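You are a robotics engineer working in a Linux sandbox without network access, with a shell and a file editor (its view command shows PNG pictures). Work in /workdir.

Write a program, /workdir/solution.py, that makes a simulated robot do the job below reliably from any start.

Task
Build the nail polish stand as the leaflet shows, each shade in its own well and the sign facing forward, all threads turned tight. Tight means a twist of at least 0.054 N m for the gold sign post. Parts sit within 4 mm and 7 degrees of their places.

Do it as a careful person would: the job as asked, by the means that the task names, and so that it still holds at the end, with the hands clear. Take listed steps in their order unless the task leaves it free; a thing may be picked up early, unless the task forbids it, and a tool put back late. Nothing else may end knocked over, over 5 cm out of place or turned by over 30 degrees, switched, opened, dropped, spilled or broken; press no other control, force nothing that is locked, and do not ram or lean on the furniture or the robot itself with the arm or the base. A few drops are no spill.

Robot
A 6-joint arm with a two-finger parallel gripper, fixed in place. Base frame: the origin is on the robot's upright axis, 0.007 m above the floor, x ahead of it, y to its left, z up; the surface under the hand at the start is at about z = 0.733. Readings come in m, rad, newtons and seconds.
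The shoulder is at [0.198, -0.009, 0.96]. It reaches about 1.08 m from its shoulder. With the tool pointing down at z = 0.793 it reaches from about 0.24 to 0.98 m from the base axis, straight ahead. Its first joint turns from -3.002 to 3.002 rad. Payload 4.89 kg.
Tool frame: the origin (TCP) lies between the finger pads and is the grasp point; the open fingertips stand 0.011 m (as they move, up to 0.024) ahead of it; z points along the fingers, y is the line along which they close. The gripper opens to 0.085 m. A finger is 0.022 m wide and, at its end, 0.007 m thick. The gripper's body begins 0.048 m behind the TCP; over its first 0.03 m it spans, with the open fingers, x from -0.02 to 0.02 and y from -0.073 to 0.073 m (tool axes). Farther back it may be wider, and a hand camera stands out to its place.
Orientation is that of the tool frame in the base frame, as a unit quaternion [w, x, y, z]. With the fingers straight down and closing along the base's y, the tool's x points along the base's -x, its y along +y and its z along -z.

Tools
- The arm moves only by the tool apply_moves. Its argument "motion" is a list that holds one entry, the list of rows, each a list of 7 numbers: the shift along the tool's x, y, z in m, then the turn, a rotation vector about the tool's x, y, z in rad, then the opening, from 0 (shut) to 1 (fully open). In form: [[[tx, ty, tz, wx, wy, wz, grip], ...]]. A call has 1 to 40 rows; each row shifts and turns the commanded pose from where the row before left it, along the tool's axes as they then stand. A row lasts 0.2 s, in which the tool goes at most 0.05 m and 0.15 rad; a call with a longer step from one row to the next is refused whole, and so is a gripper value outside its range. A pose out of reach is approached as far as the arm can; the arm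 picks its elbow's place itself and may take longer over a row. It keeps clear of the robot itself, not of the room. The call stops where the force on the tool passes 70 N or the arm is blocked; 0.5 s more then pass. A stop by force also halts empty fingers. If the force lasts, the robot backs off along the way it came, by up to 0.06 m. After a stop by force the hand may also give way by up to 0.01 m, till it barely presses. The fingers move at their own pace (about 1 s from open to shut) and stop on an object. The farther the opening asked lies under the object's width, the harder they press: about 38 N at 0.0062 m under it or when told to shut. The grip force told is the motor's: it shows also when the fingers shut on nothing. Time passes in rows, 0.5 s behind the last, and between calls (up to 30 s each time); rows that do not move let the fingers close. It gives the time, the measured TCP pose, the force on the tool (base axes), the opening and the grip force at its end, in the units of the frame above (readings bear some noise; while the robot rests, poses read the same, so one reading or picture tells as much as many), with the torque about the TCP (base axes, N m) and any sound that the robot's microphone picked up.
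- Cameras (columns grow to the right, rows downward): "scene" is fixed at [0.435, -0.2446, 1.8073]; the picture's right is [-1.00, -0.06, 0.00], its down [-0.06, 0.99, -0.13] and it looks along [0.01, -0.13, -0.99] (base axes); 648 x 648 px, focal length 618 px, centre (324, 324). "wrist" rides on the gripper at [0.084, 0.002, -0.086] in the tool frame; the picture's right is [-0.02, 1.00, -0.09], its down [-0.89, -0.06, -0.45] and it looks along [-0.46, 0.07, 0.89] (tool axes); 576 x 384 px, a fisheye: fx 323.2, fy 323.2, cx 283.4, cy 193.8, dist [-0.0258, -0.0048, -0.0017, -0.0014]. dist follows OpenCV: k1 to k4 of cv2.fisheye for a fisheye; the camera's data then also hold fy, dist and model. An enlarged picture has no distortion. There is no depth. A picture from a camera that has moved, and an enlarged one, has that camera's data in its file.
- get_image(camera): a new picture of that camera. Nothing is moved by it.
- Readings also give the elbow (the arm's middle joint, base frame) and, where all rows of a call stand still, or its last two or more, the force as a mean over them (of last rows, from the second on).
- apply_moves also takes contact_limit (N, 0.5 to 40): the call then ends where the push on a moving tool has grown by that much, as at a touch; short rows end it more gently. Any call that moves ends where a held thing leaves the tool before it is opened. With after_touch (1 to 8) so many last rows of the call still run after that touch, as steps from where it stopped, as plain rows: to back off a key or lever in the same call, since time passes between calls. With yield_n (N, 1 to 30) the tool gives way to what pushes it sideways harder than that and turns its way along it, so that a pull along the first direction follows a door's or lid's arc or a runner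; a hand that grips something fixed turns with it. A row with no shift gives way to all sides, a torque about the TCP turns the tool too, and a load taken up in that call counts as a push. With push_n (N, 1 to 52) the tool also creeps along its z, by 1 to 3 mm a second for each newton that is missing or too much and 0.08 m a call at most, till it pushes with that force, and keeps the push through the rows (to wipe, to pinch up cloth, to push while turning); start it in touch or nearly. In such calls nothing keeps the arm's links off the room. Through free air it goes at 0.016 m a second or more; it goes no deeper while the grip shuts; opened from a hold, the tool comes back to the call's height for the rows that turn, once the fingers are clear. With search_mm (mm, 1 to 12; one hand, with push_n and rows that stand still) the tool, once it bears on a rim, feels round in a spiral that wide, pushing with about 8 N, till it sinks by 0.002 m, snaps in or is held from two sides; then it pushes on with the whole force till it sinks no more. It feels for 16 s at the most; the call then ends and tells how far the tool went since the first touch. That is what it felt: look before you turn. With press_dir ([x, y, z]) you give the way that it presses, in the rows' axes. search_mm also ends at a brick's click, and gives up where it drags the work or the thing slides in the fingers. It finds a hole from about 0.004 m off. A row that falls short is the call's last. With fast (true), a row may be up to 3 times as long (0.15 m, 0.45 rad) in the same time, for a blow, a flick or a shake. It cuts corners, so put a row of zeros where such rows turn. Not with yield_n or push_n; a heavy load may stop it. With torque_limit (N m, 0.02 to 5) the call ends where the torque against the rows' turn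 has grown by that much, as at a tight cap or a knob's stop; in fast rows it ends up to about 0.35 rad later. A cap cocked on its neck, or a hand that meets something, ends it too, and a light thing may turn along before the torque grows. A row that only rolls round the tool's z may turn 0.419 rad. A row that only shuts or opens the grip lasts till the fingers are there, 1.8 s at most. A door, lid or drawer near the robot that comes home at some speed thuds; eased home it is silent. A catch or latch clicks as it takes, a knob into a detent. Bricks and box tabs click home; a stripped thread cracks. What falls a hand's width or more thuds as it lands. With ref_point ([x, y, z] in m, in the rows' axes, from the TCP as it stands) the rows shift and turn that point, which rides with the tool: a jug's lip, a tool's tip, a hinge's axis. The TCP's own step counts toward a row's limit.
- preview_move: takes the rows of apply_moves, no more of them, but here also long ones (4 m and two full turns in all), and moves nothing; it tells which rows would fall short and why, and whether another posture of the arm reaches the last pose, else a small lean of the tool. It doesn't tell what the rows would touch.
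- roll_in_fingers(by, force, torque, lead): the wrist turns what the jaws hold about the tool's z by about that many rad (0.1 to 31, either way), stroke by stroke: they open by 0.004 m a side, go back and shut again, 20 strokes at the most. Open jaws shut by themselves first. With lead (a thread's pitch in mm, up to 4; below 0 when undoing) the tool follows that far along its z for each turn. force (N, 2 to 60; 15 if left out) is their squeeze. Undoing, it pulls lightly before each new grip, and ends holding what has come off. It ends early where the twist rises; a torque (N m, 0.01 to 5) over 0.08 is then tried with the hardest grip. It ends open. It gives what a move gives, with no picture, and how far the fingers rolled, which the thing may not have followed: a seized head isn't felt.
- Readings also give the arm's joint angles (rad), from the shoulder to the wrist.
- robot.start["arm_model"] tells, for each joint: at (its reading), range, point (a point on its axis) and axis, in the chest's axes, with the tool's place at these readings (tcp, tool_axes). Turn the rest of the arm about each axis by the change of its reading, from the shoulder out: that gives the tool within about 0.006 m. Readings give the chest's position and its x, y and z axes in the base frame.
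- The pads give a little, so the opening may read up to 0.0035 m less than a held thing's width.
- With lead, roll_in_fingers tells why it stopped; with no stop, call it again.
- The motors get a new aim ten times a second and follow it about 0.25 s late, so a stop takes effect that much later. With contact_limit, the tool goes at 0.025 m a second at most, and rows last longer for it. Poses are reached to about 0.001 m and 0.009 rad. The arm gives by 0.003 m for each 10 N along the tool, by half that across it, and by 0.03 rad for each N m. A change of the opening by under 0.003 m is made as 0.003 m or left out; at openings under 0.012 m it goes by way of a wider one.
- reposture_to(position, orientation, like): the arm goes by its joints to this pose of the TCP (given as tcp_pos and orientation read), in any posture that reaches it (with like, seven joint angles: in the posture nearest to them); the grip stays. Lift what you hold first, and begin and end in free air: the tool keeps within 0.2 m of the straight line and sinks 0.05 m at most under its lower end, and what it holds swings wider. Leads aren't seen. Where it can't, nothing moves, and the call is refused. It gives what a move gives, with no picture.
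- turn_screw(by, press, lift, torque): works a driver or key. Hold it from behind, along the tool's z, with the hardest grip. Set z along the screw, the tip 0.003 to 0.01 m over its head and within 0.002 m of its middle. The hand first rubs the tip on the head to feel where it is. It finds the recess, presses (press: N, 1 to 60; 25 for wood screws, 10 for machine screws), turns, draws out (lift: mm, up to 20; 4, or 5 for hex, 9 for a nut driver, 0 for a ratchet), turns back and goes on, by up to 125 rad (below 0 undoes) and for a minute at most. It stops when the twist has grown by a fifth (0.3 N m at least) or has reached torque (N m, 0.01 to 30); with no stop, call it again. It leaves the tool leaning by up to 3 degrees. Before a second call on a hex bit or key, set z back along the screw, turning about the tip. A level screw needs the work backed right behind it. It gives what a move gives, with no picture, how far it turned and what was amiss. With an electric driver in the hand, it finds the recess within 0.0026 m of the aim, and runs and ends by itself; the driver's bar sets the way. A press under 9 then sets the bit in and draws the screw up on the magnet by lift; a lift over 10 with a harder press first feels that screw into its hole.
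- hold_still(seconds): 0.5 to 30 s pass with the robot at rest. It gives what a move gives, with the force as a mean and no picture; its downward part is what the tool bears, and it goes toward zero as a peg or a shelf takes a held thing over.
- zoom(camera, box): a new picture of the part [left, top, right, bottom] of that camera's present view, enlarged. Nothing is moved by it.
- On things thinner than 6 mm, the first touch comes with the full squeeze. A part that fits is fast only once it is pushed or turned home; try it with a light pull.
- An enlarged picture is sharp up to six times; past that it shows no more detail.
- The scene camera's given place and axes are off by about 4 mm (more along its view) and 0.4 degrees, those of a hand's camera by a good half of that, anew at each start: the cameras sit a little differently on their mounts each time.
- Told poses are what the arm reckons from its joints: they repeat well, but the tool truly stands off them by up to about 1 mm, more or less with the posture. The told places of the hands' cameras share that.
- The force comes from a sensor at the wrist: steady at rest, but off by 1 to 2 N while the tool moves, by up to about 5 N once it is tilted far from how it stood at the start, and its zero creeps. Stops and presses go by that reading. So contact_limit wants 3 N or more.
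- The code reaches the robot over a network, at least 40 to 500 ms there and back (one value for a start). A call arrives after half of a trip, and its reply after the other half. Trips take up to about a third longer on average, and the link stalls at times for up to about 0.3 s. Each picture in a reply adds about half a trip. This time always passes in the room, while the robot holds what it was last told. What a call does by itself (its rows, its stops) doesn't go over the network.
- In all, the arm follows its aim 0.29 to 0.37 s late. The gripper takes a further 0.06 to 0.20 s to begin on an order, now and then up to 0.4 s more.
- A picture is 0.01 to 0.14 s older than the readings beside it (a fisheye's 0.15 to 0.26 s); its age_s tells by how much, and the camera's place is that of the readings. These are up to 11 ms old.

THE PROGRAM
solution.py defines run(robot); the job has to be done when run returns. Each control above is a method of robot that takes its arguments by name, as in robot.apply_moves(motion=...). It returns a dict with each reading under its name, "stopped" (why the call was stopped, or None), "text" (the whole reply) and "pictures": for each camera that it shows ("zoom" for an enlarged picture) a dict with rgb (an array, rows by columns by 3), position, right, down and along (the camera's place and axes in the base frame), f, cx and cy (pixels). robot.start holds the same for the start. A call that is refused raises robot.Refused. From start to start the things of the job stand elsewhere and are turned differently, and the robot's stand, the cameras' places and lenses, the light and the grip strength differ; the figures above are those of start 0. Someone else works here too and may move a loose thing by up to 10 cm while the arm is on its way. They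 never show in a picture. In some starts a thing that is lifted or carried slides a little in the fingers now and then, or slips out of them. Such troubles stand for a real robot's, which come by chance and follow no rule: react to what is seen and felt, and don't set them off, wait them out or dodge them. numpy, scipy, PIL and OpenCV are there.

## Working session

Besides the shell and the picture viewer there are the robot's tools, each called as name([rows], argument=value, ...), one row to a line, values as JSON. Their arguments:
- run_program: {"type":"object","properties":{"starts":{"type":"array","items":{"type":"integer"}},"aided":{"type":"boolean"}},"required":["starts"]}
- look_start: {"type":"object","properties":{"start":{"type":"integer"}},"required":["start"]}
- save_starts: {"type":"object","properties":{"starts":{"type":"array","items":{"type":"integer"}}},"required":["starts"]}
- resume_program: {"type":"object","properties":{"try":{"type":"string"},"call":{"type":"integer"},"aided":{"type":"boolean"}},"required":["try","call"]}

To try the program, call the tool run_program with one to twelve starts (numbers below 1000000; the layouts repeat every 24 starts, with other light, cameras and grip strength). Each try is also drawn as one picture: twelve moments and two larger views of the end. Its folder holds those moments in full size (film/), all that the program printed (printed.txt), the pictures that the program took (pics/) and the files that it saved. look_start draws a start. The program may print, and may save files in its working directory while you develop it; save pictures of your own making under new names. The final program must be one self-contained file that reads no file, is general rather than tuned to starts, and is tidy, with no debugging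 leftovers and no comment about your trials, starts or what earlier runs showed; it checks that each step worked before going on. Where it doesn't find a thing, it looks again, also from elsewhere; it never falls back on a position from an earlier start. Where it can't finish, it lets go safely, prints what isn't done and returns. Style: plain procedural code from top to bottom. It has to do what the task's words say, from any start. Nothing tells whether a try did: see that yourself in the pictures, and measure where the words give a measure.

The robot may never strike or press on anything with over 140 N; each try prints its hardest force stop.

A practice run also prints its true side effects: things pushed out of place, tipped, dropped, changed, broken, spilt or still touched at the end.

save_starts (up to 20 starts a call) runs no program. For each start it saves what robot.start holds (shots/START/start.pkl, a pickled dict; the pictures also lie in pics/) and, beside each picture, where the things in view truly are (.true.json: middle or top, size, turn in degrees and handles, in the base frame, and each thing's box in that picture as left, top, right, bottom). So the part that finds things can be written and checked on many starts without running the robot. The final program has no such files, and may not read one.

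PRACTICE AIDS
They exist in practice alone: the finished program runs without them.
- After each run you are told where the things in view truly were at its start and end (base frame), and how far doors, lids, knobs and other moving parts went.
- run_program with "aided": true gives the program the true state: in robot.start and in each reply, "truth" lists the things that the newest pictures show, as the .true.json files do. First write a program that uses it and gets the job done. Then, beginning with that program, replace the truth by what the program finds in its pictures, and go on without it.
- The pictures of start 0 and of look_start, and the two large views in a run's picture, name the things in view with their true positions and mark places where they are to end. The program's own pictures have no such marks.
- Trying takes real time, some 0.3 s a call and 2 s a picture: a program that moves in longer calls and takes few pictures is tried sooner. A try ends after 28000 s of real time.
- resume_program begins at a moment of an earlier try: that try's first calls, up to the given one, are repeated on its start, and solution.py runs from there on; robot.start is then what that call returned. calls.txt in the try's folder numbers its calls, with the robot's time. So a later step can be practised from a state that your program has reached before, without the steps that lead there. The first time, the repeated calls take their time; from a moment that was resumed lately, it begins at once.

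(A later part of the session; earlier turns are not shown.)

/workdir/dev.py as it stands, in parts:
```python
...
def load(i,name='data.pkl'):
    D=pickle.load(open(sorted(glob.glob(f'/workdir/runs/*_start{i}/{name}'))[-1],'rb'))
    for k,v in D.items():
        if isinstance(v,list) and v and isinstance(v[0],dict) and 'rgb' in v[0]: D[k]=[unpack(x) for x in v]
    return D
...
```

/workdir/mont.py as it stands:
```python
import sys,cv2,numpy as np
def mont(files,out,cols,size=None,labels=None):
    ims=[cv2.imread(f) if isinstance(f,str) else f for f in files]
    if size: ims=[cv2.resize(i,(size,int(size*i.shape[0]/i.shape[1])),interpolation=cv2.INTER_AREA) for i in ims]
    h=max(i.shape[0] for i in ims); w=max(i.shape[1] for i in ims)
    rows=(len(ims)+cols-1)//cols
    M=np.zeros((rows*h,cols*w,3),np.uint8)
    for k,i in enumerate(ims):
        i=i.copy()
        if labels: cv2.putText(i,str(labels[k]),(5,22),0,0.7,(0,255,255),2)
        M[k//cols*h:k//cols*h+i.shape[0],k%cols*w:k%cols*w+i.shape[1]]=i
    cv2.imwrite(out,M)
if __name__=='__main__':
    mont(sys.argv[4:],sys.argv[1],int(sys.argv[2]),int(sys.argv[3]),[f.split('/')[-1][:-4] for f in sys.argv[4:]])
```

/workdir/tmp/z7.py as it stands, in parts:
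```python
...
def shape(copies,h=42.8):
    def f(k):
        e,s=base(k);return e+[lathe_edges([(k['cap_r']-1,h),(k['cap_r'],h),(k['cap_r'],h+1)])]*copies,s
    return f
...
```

View /workdir/tmp/endv.png

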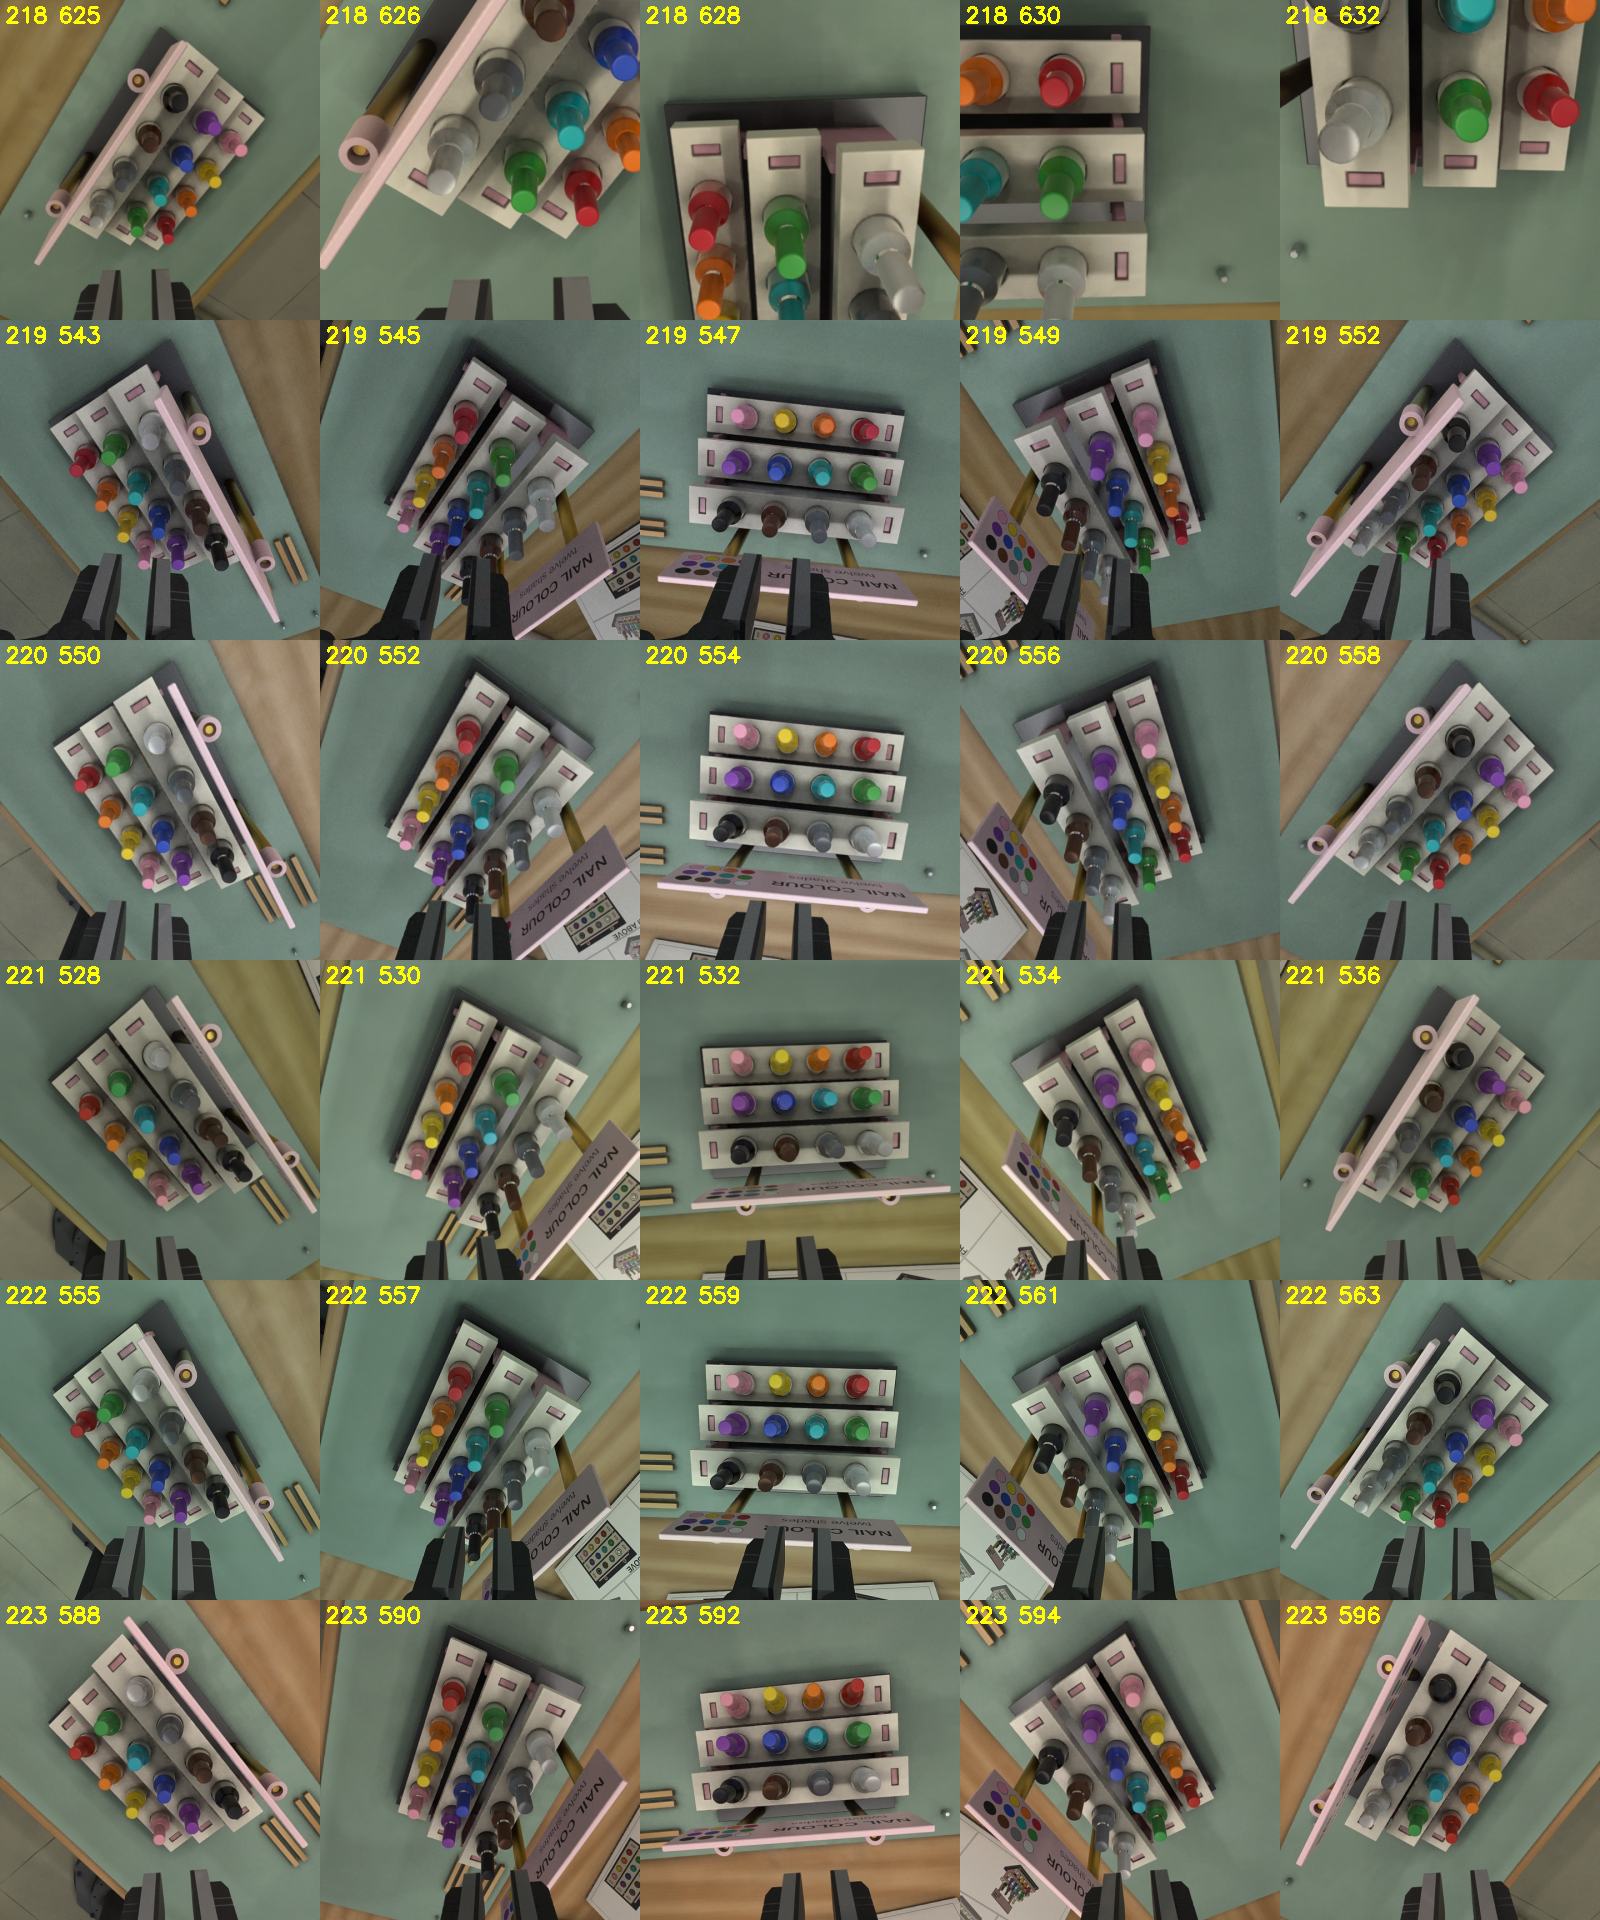

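```bash
cd /workdir && cat runs/039_start200/pics/148_zoom.json; echo; cat > ev.py <<'EOF'
import sys,glob,json,numpy as np
for d in sorted(glob.glob('runs/039_*')+glob.glob('runs/04[012]_*')):
    js=sorted(glob.glob(d+'/pics/*_zoom.json'),key=lambda f:int(f.split('/')[-1].split('_')[0]))
    L=[(int(f.split('/')[-1].split('_')[0]),json.load(open(f))) for f in js]
    print(d[-3:],len(L),[(n,int(j['f'])) for n,j in L if j['f']<float(sys.argv[1]) and 95<n<L[-1][0]-12])
EOF
python3 ev.py 450
```

```text
{"position": [0.3163, -0.7407, 1.1804], "right": [-0.7081, -0.7061, 0.0024], "down": [-0.6513, 0.6544, 0.3842], "along": [-0.2728, 0.2705, -0.9233], "f": 577.1, "cx": 287.8, "cy": 386.6, "age_s": 0.195}
200 256 [(161, 366), (165, 368), (168, 369), (216, 390), (220, 389), (222, 389), (225, 387), (230, 387), (238, 386), (241, 384), (243, 384), (246, 384), (250, 384), (257, 314), (261, 315), (263, 314), (264, 352), (266, 314), (267, 306), (270, 314), (273, 360), (277, 315), (280, 315), (283, 314), (284, 350), (286, 314), (287, 307), (291, 314), (294, 357), (298, 313), (301, 314), (303, 313), (304, 350), (307, 313), (308, 305), (311, 313), (314, 361), (574, 381), (577, 381), (580, 382), (587, 435), (589, 359), (592, 359), (596, 361), (605, 323), (608, 322), (610, 318), (613, 320), (614, 404), (619, 320)]
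201 223 [(167, 361), (170, 361), (172, 361), (175, 363), (181, 361), (188, 364), (191, 363), (194, 364), (197, 363), (205, 364), (213, 302), (216, 302), (218, 302), (219, 341), (221, 302), (222, 300), (229, 302), (233, 348), (237, 300), (240, 301), (242, 300), (243, 340), (245, 301), (246, 300), (250, 301), (253, 346), (257, 279), (260, 279), (262, 278), (263, 327), (265, 278), (266, 275), (271, 278), (274, 334), (518, 293), (521, 293), (523, 293), (526, 293), (527, 396), (530, 293)]
202 236 [(170, 367), (173, 367), (175, 367), (178, 365), (183, 365), (190, 368), (193, 368), (196, 367), (199, 367), (204, 367), (211, 334), (215, 334), (217, 335), (218, 365), (220, 335), (221, 329), (225, 335), (228, 373), (233, 335), (236, 334), (238, 335), (239, 364), (241, 335), (242, 328), (249, 335), (253, 370), (257, 333), (290, 319), (293, 320), (295, 321), (296, 360), (298, 321), (299, 314), (306, 321), (309, 363), (555, 353), (558, 354), (560, 351), (563, 357), (564, 430), (567, 357)]
203 231 [(169, 381), (172, 381), (213, 379), (216, 381), (218, 379), (221, 379), (225, 379), (233, 315), (236, 316), (238, 317), (239, 354), (241, 317), (242, 309), (246, 317), (250, 362), (254, 318), (257, 318), (259, 319), (260, 355), (262, 319), (263, 310), (269, 319), (272, 361), (276, 317), (279, 317), (281, 317), (282, 354), (284, 317), (285, 310), (290, 317), (293, 362), (546, 343), (549, 343), (552, 340), (555, 340), (556, 411), (563, 341)]
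204 233 [(101, 342), (105, 343), (109, 342), (186, 373), (189, 373), (191, 373), (194, 373), (198, 373), (206, 373), (209, 375), (211, 376), (214, 373), (219, 373), (223, 444), (227, 292), (230, 292), (232, 291), (233, 340), (235, 291), (236, 288), (239, 291), (243, 348), (247, 290), (250, 290), (252, 290), (253, 339), (255, 289), (256, 291), (261, 289), (264, 346), (268, 291), (271, 291), (273, 289), (274, 341), (276, 289), (277, 291), (285, 289), (288, 348), (549, 294), (552, 294), (554, 293), (557, 293), (558, 390), (562, 294)]
205 232 [(176, 420), (179, 419), (181, 419), (184, 419), (188, 419), (196, 419), (199, 419), (201, 419), (205, 419), (209, 417), (216, 333), (220, 332), (222, 334), (223, 368), (225, 334), (226, 308), (230, 334), (233, 380), (238, 404), (257, 343), (260, 342), (262, 340), (263, 372), (265, 340), (266, 332), (270, 340), (273, 382), (277, 346), (280, 346), (282, 346), (283, 355), (285, 346), (286, 313), (292, 346), (295, 371), (541, 377), (544, 377), (546, 376), (549, 375), (550, 430), (554, 373)]
206 232 [(174, 422), (177, 423), (179, 422), (182, 423), (190, 423), (197, 423), (200, 420), (203, 420), (206, 420), (211, 420), (218, 314), (236, 316), (240, 314), (242, 314), (243, 338), (245, 313), (246, 291), (249, 313), (252, 347), (256, 313), (260, 313), (262, 312), (263, 338), (265, 312), (266, 290), (271, 312), (274, 346), (278, 314), (282, 314), (284, 313), (285, 337), (287, 313), (288, 290), (291, 314), (294, 342), (543, 356), (546, 355), (548, 354), (551, 354), (552, 411), (558, 354)]
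207 223 [(170, 370), (173, 371), (175, 370), (178, 370), (184, 370), (191, 371), (195, 374), (197, 373), (200, 373), (206, 373), (214, 340), (217, 340), (219, 340), (220, 369), (222, 340), (223, 332), (227, 340), (231, 379), (235, 340), (238, 341), (240, 340), (241, 369), (243, 340), (244, 331), (248, 340), (251, 376), (255, 351), (258, 351), (260, 351), (261, 368), (263, 351), (264, 327), (270, 351), (273, 378), (520, 338), (523, 338), (525, 341), (528, 338), (529, 409), (532, 338)]
208 228 [(101, 333), (105, 336), (108, 335), (190, 395), (193, 395), (195, 394), (198, 394), (202, 394), (210, 394), (213, 394), (215, 392), (219, 392), (223, 392), (230, 333), (233, 334), (236, 333), (237, 371), (239, 333), (240, 330), (244, 333), (247, 378), (251, 335), (254, 335), (257, 336), (258, 371), (260, 336), (261, 329), (265, 336), (268, 379), (272, 333), (275, 333), (278, 334), (279, 369), (281, 334), (282, 328), (286, 334), (289, 379), (533, 335), (536, 335), (538, 335), (541, 335), (542, 421), (545, 335)]
209 241 [(176, 374), (179, 376), (181, 376), (184, 374), (189, 374), (196, 376), (199, 376), (202, 376), (205, 376), (210, 376), (217, 327), (221, 327), (223, 327), (224, 362), (226, 327), (227, 322), (230, 327), (233, 371), (238, 328), (241, 328), (243, 328), (244, 363), (246, 328), (247, 322), (250, 328), (254, 369), (258, 328), (261, 327), (279, 330), (282, 328), (285, 328), (286, 362), (288, 328), (289, 322), (294, 330), (297, 371), (545, 383), (548, 383), (550, 385), (558, 426), (560, 344), (563, 341), (565, 341), (574, 335), (577, 332), (579, 334), (582, 334), (583, 415), (587, 331)]
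210 238 [(184, 386), (187, 386), (189, 386), (192, 386), (196, 386), (204, 385), (207, 385), (209, 386), (213, 386), (217, 386), (224, 315), (227, 315), (230, 315), (231, 341), (233, 316), (234, 295), (241, 316), (244, 353), (248, 304), (252, 304), (254, 304), (255, 347), (257, 305), (258, 295), (261, 305), (264, 356), (269, 308), (286, 304), (289, 304), (291, 304), (292, 347), (294, 304), (295, 295), (298, 304), (301, 357), (546, 345), (549, 343), (551, 342), (554, 341), (555, 413), (559, 341), (563, 377)]
211 223 [(168, 381), (171, 381), (173, 382), (177, 382), (178, 448), (181, 381), (188, 382), (192, 381), (194, 382), (197, 382), (201, 382), (209, 285), (212, 286), (214, 286), (215, 332), (217, 287), (218, 281), (222, 287), (225, 341), (230, 286), (233, 286), (235, 284), (236, 331), (238, 285), (239, 279), (244, 285), (248, 341), (252, 285), (255, 286), (257, 298), (258, 339), (260, 298), (261, 292), (264, 298), (268, 349), (517, 308), (520, 307), (522, 309), (525, 309), (526, 394), (529, 309)]
212 223 [(167, 379), (170, 378), (172, 377), (175, 377), (179, 377), (183, 448), (187, 378), (190, 377), (192, 377), (196, 377), (200, 377), (203, 446), (207, 284), (210, 281), (213, 281), (214, 321), (216, 291), (217, 285), (223, 291), (226, 343), (230, 282), (234, 282), (236, 282), (237, 321), (239, 282), (240, 279), (246, 282), (249, 328), (254, 293), (257, 293), (259, 294), (260, 322), (262, 293), (263, 272), (270, 293), (274, 331), (514, 449), (516, 309), (519, 308), (522, 307), (525, 308), (526, 390), (529, 308)]
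213 234 [(182, 362), (185, 363), (187, 363), (190, 363), (195, 363), (202, 362), (205, 362), (208, 363), (211, 362), (215, 363), (222, 310), (226, 310), (228, 310), (229, 344), (231, 310), (232, 306), (235, 310), (238, 353), (242, 311), (246, 310), (248, 310), (249, 344), (251, 310), (252, 307), (255, 310), (258, 353), (263, 311), (266, 311), (268, 311), (269, 346), (271, 311), (272, 308), (279, 311), (282, 353), (526, 444), (528, 326), (532, 326), (534, 317), (537, 320), (538, 399), (541, 318), (543, 318), (544, 388), (549, 318), (551, 317), (552, 388), (555, 318), (557, 318), (558, 389), (561, 318)]
214 223 [(172, 403), (175, 401), (177, 401), (180, 400), (187, 402), (194, 403), (197, 403), (200, 402), (203, 402), (208, 402), (215, 314), (219, 314), (221, 314), (222, 351), (224, 314), (225, 311), (228, 314), (231, 361), (236, 315), (239, 315), (241, 315), (242, 355), (244, 315), (245, 313), (248, 315), (251, 360), (256, 316), (259, 315), (261, 314), (262, 353), (264, 314), (265, 312), (271, 314), (275, 359), (524, 430), (526, 322), (529, 323), (531, 324), (534, 324), (535, 397), (538, 322)]
215 233 [(167, 396), (170, 396), (172, 396), (175, 396), (181, 396), (188, 400), (191, 400), (194, 399), (197, 399), (201, 399), (208, 315), (212, 315), (214, 315), (215, 350), (217, 315), (218, 304), (224, 315), (227, 359), (232, 316), (235, 316), (237, 313), (238, 348), (240, 314), (241, 303), (245, 314), (248, 359), (253, 316), (256, 316), (258, 316), (259, 352), (261, 316), (262, 305), (265, 316), (268, 361), (516, 384), (519, 384), (522, 384), (529, 416), (531, 354), (534, 352), (538, 354), (547, 345), (550, 346), (552, 343), (555, 345), (556, 416), (560, 342)]
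216 223 [(170, 388), (173, 388), (175, 389), (178, 388), (182, 386), (190, 388), (193, 388), (196, 389), (199, 386), (204, 386), (211, 302), (215, 303), (217, 303), (218, 341), (220, 303), (221, 299), (224, 303), (227, 349), (231, 305), (235, 305), (237, 305), (238, 344), (240, 305), (241, 300), (245, 305), (248, 350), (253, 303), (256, 304), (258, 302), (259, 340), (261, 302), (262, 299), (266, 302), (269, 346), (514, 304), (517, 305), (519, 306), (522, 307), (523, 399), (529, 306)]
217 246 [(199, 375), (202, 375), (204, 373), (207, 374), (214, 374), (218, 449), (222, 379), (225, 381), (227, 381), (230, 381), (234, 379), (242, 304), (245, 304), (247, 305), (248, 340), (250, 305), (251, 295), (256, 305), (259, 351), (263, 303), (266, 303), (268, 303), (269, 340), (271, 303), (272, 295), (277, 303), (280, 349), (284, 303), (287, 303), (289, 304), (290, 338), (292, 304), (293, 293), (300, 304), (303, 350), (588, 319), (591, 320), (593, 318), (596, 318), (597, 403), (603, 318)]
218 256 [(169, 395), (172, 393), (174, 393), (178, 392), (183, 393), (190, 391), (194, 393), (196, 394), (199, 392), (203, 393), (211, 313), (214, 314), (216, 312), (217, 362), (219, 313), (220, 304), (224, 313), (227, 372), (232, 311), (235, 312), (237, 311), (238, 362), (240, 311), (241, 305), (244, 311), (247, 372), (252, 313), (255, 314), (257, 312), (258, 362), (260, 312), (261, 306), (264, 312), (267, 372), (516, 332), (519, 330), (522, 331), (525, 332), (526, 405), (531, 332), (533, 332), (534, 399), (539, 332), (541, 332), (542, 397), (548, 332), (550, 331), (551, 397), (558, 331), (560, 332), (561, 396), (567, 332), (569, 331), (570, 397), (577, 331), (580, 331), (599, 333), (602, 334), (605, 334), (608, 334), (609, 410), (612, 334), (615, 377)]
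219 223 [(173, 368), (176, 367), (179, 368), (182, 368), (186, 368), (189, 446), (194, 366), (197, 366), (199, 368), (202, 367), (206, 367), (209, 444), (214, 333), (217, 332), (219, 332), (220, 363), (222, 332), (223, 327), (228, 332), (232, 374), (236, 394), (239, 394), (241, 395), (242, 382), (245, 395), (246, 346), (249, 395), (252, 389), (256, 333), (259, 333), (262, 333), (263, 365), (265, 333), (266, 328), (270, 333), (273, 373), (523, 315), (526, 313), (528, 344), (531, 344), (532, 439), (538, 344)]
220 227 [(184, 390), (187, 389), (189, 388), (192, 388), (201, 388), (208, 394), (211, 394), (214, 394), (217, 392), (221, 392), (228, 311), (231, 311), (234, 309), (235, 345), (237, 309), (238, 289), (241, 309), (244, 354), (248, 313), (251, 311), (254, 312), (255, 345), (257, 312), (258, 289), (264, 312), (267, 354), (271, 326), (275, 326), (277, 326), (278, 348), (280, 326), (281, 308), (284, 326), (287, 355), (532, 360), (535, 361), (537, 358), (540, 358), (541, 423), (545, 358)]
221 223 [(166, 392), (169, 392), (171, 392), (174, 392), (178, 392), (186, 392), (189, 390), (191, 392), (195, 392), (201, 392), (208, 300), (211, 300), (214, 299), (215, 342), (217, 300), (218, 296), (222, 300), (225, 351), (229, 302), (232, 303), (235, 302), (236, 344), (238, 302), (239, 297), (242, 302), (245, 352), (249, 302), (252, 303), (255, 301), (256, 344), (258, 301), (259, 297), (262, 301), (265, 353), (510, 330), (513, 328), (515, 326), (518, 326), (519, 406), (522, 325)]
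222 233 [(167, 386), (170, 386), (172, 386), (175, 386), (179, 386), (187, 387), (190, 386), (192, 387), (195, 387), (200, 387), (207, 332), (210, 332), (212, 332), (213, 363), (215, 330), (216, 321), (223, 332), (226, 376), (230, 332), (248, 331), (251, 333), (254, 331), (255, 366), (257, 331), (258, 324), (261, 331), (264, 374), (268, 332), (271, 331), (273, 331), (274, 366), (277, 331), (278, 324), (283, 331), (286, 373), (530, 338), (533, 338), (535, 337), (538, 337), (539, 419), (544, 337), (546, 337), (547, 406), (550, 337)]
223 239 [(190, 395), (193, 394), (195, 394), (198, 400), (203, 402), (211, 394), (214, 395), (216, 421), (219, 421), (225, 421), (232, 308), (235, 308), (237, 308), (238, 356), (241, 308), (242, 299), (247, 308), (250, 366), (254, 307), (257, 307), (260, 306), (261, 356), (263, 307), (264, 298), (269, 307), (272, 364), (276, 306), (279, 306), (282, 307), (283, 359), (285, 307), (286, 300), (291, 307), (294, 363), (545, 339), (548, 339), (567, 337), (570, 336), (572, 336), (575, 336), (576, 417), (583, 337)]
```

```bash
cd /workdir && grep -n "def find_again" -A48 solution.py; grep -n "def close_views" -A22 solution.py
```

```text
1307:def find_again(part):
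1308-    """Take stock anew round a part that is not where it was thought to be."""
1309-    forget(part)
1310-    BENCH["unseen"] = 0.2
1311-    stations = stations_round(middle_of(part))
1312-    views = overviews(stations)
1313-    fall = outline_of(part)[:, 2].min() - table_height()
1314-    below = [dict(part, pose=shifted(part["pose"], -UP * drop)) for drop in np.arange(0, max(fall, 0) + 0.005, 0.01)]
1315-    for guess in below:
1316-        settle(guess, views, bodies(BENCH["parts"]))
1317-    best = max(below, key=lambda guess: guess["match"])
1318-    if best["match"] > 0.7:
1319-        BENCH["parts"].append(best)
1320-    take_stock(views, np.array(stations[0][:2]) + [[-0.25], [0.25]])
1321-
1322-
1323-def move_stand(frame):
1324-    """Carry the base plate and all that is built on it to a new pose."""
1325-    change = frame @ inverse(BENCH["plate"]["pose"])
1326-    for part in parts_being("built"):
1327-        part["pose"] = change @ part["pose"]
1328-
1329-
1330-def fit_stand(views, reaches=(0.012, 0.006, 0.003, 0.002), shifts=((0, 0, 0),)):
1331-    """Refit all that is built so far as one shape; returns whether it was found."""
1332-    edges, solids = [], []
1333-    for part in parts_being("built"):
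1334-        local = inverse(BENCH["plate"]["pose"]) @ part["pose"]
1335-        edges.append(BENCH["edges"][part["kind"]] @ local[:3, :3].T)
1336-        edges[-1][:, 0] += local[:3, 3]
1337-        solids.append(BENCH["solids"][part["kind"]].copy())
1338-        solids[-1][:, :3] = carry(local, solids[-1][:, :3])
1339-    BENCH["edges"]["stand"], BENCH["solids"]["stand"] = np.concatenate(edges), np.concatenate(solids)
1340-    stand = best_fit(dict(kind="stand"), [shifted(BENCH["plate"]["pose"], shift) for shift in shifts], views,
1341-                     [0.03, 0.03, 0.0003, 0, 0, 0.2], reaches, bodies(parts_being("loose", "fixed")))
1342-    if stand["match"] > 0.55:
1343-        move_stand(stand["pose"])
1344-    return stand["match"] > 0.55
1345-
1346-
1347-def find_stand():
1348-    """Look for the stand from all sides, also where it may have been moved to; returns the views."""
1349-    BENCH["unseen"] = 0.2
1350-    views = overviews(stations_round(BENCH["plate"]["pose"][:3, 3]))
1351-    BENCH["unseen"] = 0.05
1352-    ticks = np.linspace(-0.09, 0.09, 5)
1353-    if not (fit_stand(views) or fit_stand(views, (0.03, 0.03, 0.02, 0.012, 0.006, 0.003),
1354-                                          [(x, y, 0) for x in ticks for y in ticks])):
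1355-        raise RuntimeError("the stand was not found again")
1167:def close_views(part):
1168-    """Pictures of a part from several sides."""
1169-    return [shoot(outline_of(part), 0.02) for yaw in (-1.6, 0, 1.6)
1170-            if look_at(middle_of(part), yaw, -0.05, 0.27)]
1171-
1172-
1173-# ---------------------------------------------------------------- taking stock
1174-
1175-STOCK = dict(rail=3, post=2, side=2, bottle=12, sign=1)
1176-TABLE = np.array([[-0.58, -0.33], [0.58, 0.3]])
1177-
1178-
1179-def find_plate():
1180-    """Find the base plate and calibrate the hand camera on it; returns the views of it."""
1181-    build_shapes(0.965)
1182-    level = SURFACE + size("plate_h") + size("mat_h")
1183-    home = shifted(ARM["aim"], UP * (level + 0.35 - ARM["aim"][2, 3]))
1184-    ARM["grip"] = 1.0
1185-    glide(home)
1186-    rough = [make_view(ARM["robot"].start["pictures"]["scene"])]
1187-    for angle in (0, 0.6, -0.3, 1.2):
1188-        frame = find_mat(rough, level)
1189-        plate = dict(kind="plate", name="base plate", state="built", pose=frame)
```

```bash
cd /workdir && grep -n "def overviews" -A16 solution.py; cat > ev.py <<'EOF'
import sys,glob,json,numpy as np,collections,pickle
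out={}
for d in sorted(glob.glob('runs/039_*')+glob.glob('runs/04[012]_*')):
    js=sorted(glob.glob(d+'/pics/*_zoom.json'),key=lambda f:int(f.split('/')[-1].split('_')[0]))
    L=[(int(f.split('/')[-1].split('_')[0]),json.load(open(f))) for f in js]
    f0=collections.Counter(j['f'] for n,j in L if n<95).most_common(1)[0][0]
    idx=[k for k,(n,j) in enumerate(L) if abs(j['f']-f0)<0.3]
    groups=[]
    for k in idx:
        if groups and k-groups[-1][-1]<=1: groups[-1].append(k)
        else: groups.append([k])
    out[d]=(js,groups)
    print(d[-3:],f0,[(L[g[0]][0],len(g)) for g in groups])
pickle.dump(out,open('tmp/ev.pkl','wb'))
EOF
python3 ev.py
```

```text
1146:def overviews(stations):
1147-    """Wide pictures of places on the table, given as x, y, yaw and pitch."""
1148-    return [shoot_window(np.array([0, -0.17]), 0.5) for x, y, yaw, pitch in stations
1149-            if look_at(carry(BENCH["mat"], [x, y, 0]), yaw, pitch, 0.42)]
1150-
1151-
1152-def stations_round(point):
1153-    """Viewpoints from which one place is seen from all sides."""
1154-    x, y, _ = carry(inverse(BENCH["mat"]), point)
1155-    return [(x, y, yaw, pitch) for yaw, pitch in ((-2.2, 0), (-1.1, -0.2), (0, 0.2), (1.1, -0.2), (2.2, 0))]
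1156-
1157-
1158-def stations_all_over(turned):
1159-    """Viewpoints from which the whole table is seen from several sides."""
1160-    xs = (0.4, 0.2, 0.0, -0.2, -0.38)
1161-    passes = ((-0.13, 0, 0.15), (0.1, 0, -0.2), (-0.08, -1.4, -0.1), (0.12, -1.9, 0), (0.12, 1.9, 0),
1162-              (-0.08, 1.4, -0.1))
200 577.1 [(19, 1), (23, 30), (148, 5), (561, 5), (624, 5)]
201 575.6 [(20, 1), (24, 30), (535, 5)]
202 574.6 [(19, 1), (23, 30), (261, 5), (277, 5), (573, 5)]
203 577.1 [(21, 1), (25, 30), (177, 5), (568, 5)]
204 576.1 [(20, 1), (24, 30), (567, 5)]
205 575.6 [(19, 1), (23, 30), (244, 5), (559, 5)]
206 578.6 [(19, 1), (23, 30), (224, 5), (563, 5)]
207 577.1 [(19, 1), (23, 30), (538, 5)]
208 578.2 [(20, 1), (24, 30), (550, 5)]
209 577.6 [(21, 1), (25, 30), (266, 5), (593, 5)]
210 575.6 [(21, 1), (25, 30), (273, 5), (565, 5)]
211 578.6 [(19, 1), (23, 30), (534, 5)]
212 576.6 [(19, 1), (23, 30), (534, 5)]
213 577.9 [(21, 1), (25, 30), (566, 5)]
214 576.1 [(21, 1), (25, 30), (544, 5)]
215 576.8 [(20, 1), (24, 30), (565, 5)]
216 577.6 [(21, 1), (25, 30), (534, 5)]
217 573.5 [(20, 1), (24, 30), (115, 5), (355, 5), (608, 5)]
218 576.1 [(19, 1), (23, 30), (587, 5), (617, 5)]
219 575.6 [(20, 1), (24, 30), (543, 5)]
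220 575.6 [(20, 1), (24, 30), (550, 5)]
221 577.1 [(19, 1), (23, 30), (528, 5)]
222 575.0 [(19, 1), (23, 30), (236, 5), (555, 5)]
223 576.3 [(20, 1), (24, 30), (143, 5), (553, 5), (588, 5)]
```

```bash
cd /workdir && cat > ev2.py <<'EOF'
import pickle,cv2
from mont import mont
out=pickle.load(open('tmp/ev.pkl','rb'))
rows=[]
for d,(js,groups) in out.items():
    for g in groups[2:-1]:
        ks=[g[0]-3,g[0]-2,g[0]-1,g[0],g[2]]
        rows.append([(js[k][:-5]+'.png',d[-3:]+' '+js[k].split('/')[-1][:3]) for k in ks])
for n in range(0,len(rows),5):
    ims=[];lab=[]
    for r in rows[n:n+5]:
        for f,l in r:
            i=cv2.imread(f); s=320/max(i.shape[:2]); ims.append(cv2.resize(i,None,fx=s,fy=s,interpolation=cv2.INTER_AREA)); lab.append(l)
    mont(ims,f'tmp/ev{n//5}.png',5,None,lab)
print(len(rows))
EOF
python3 ev2.py
```

```text
15
```

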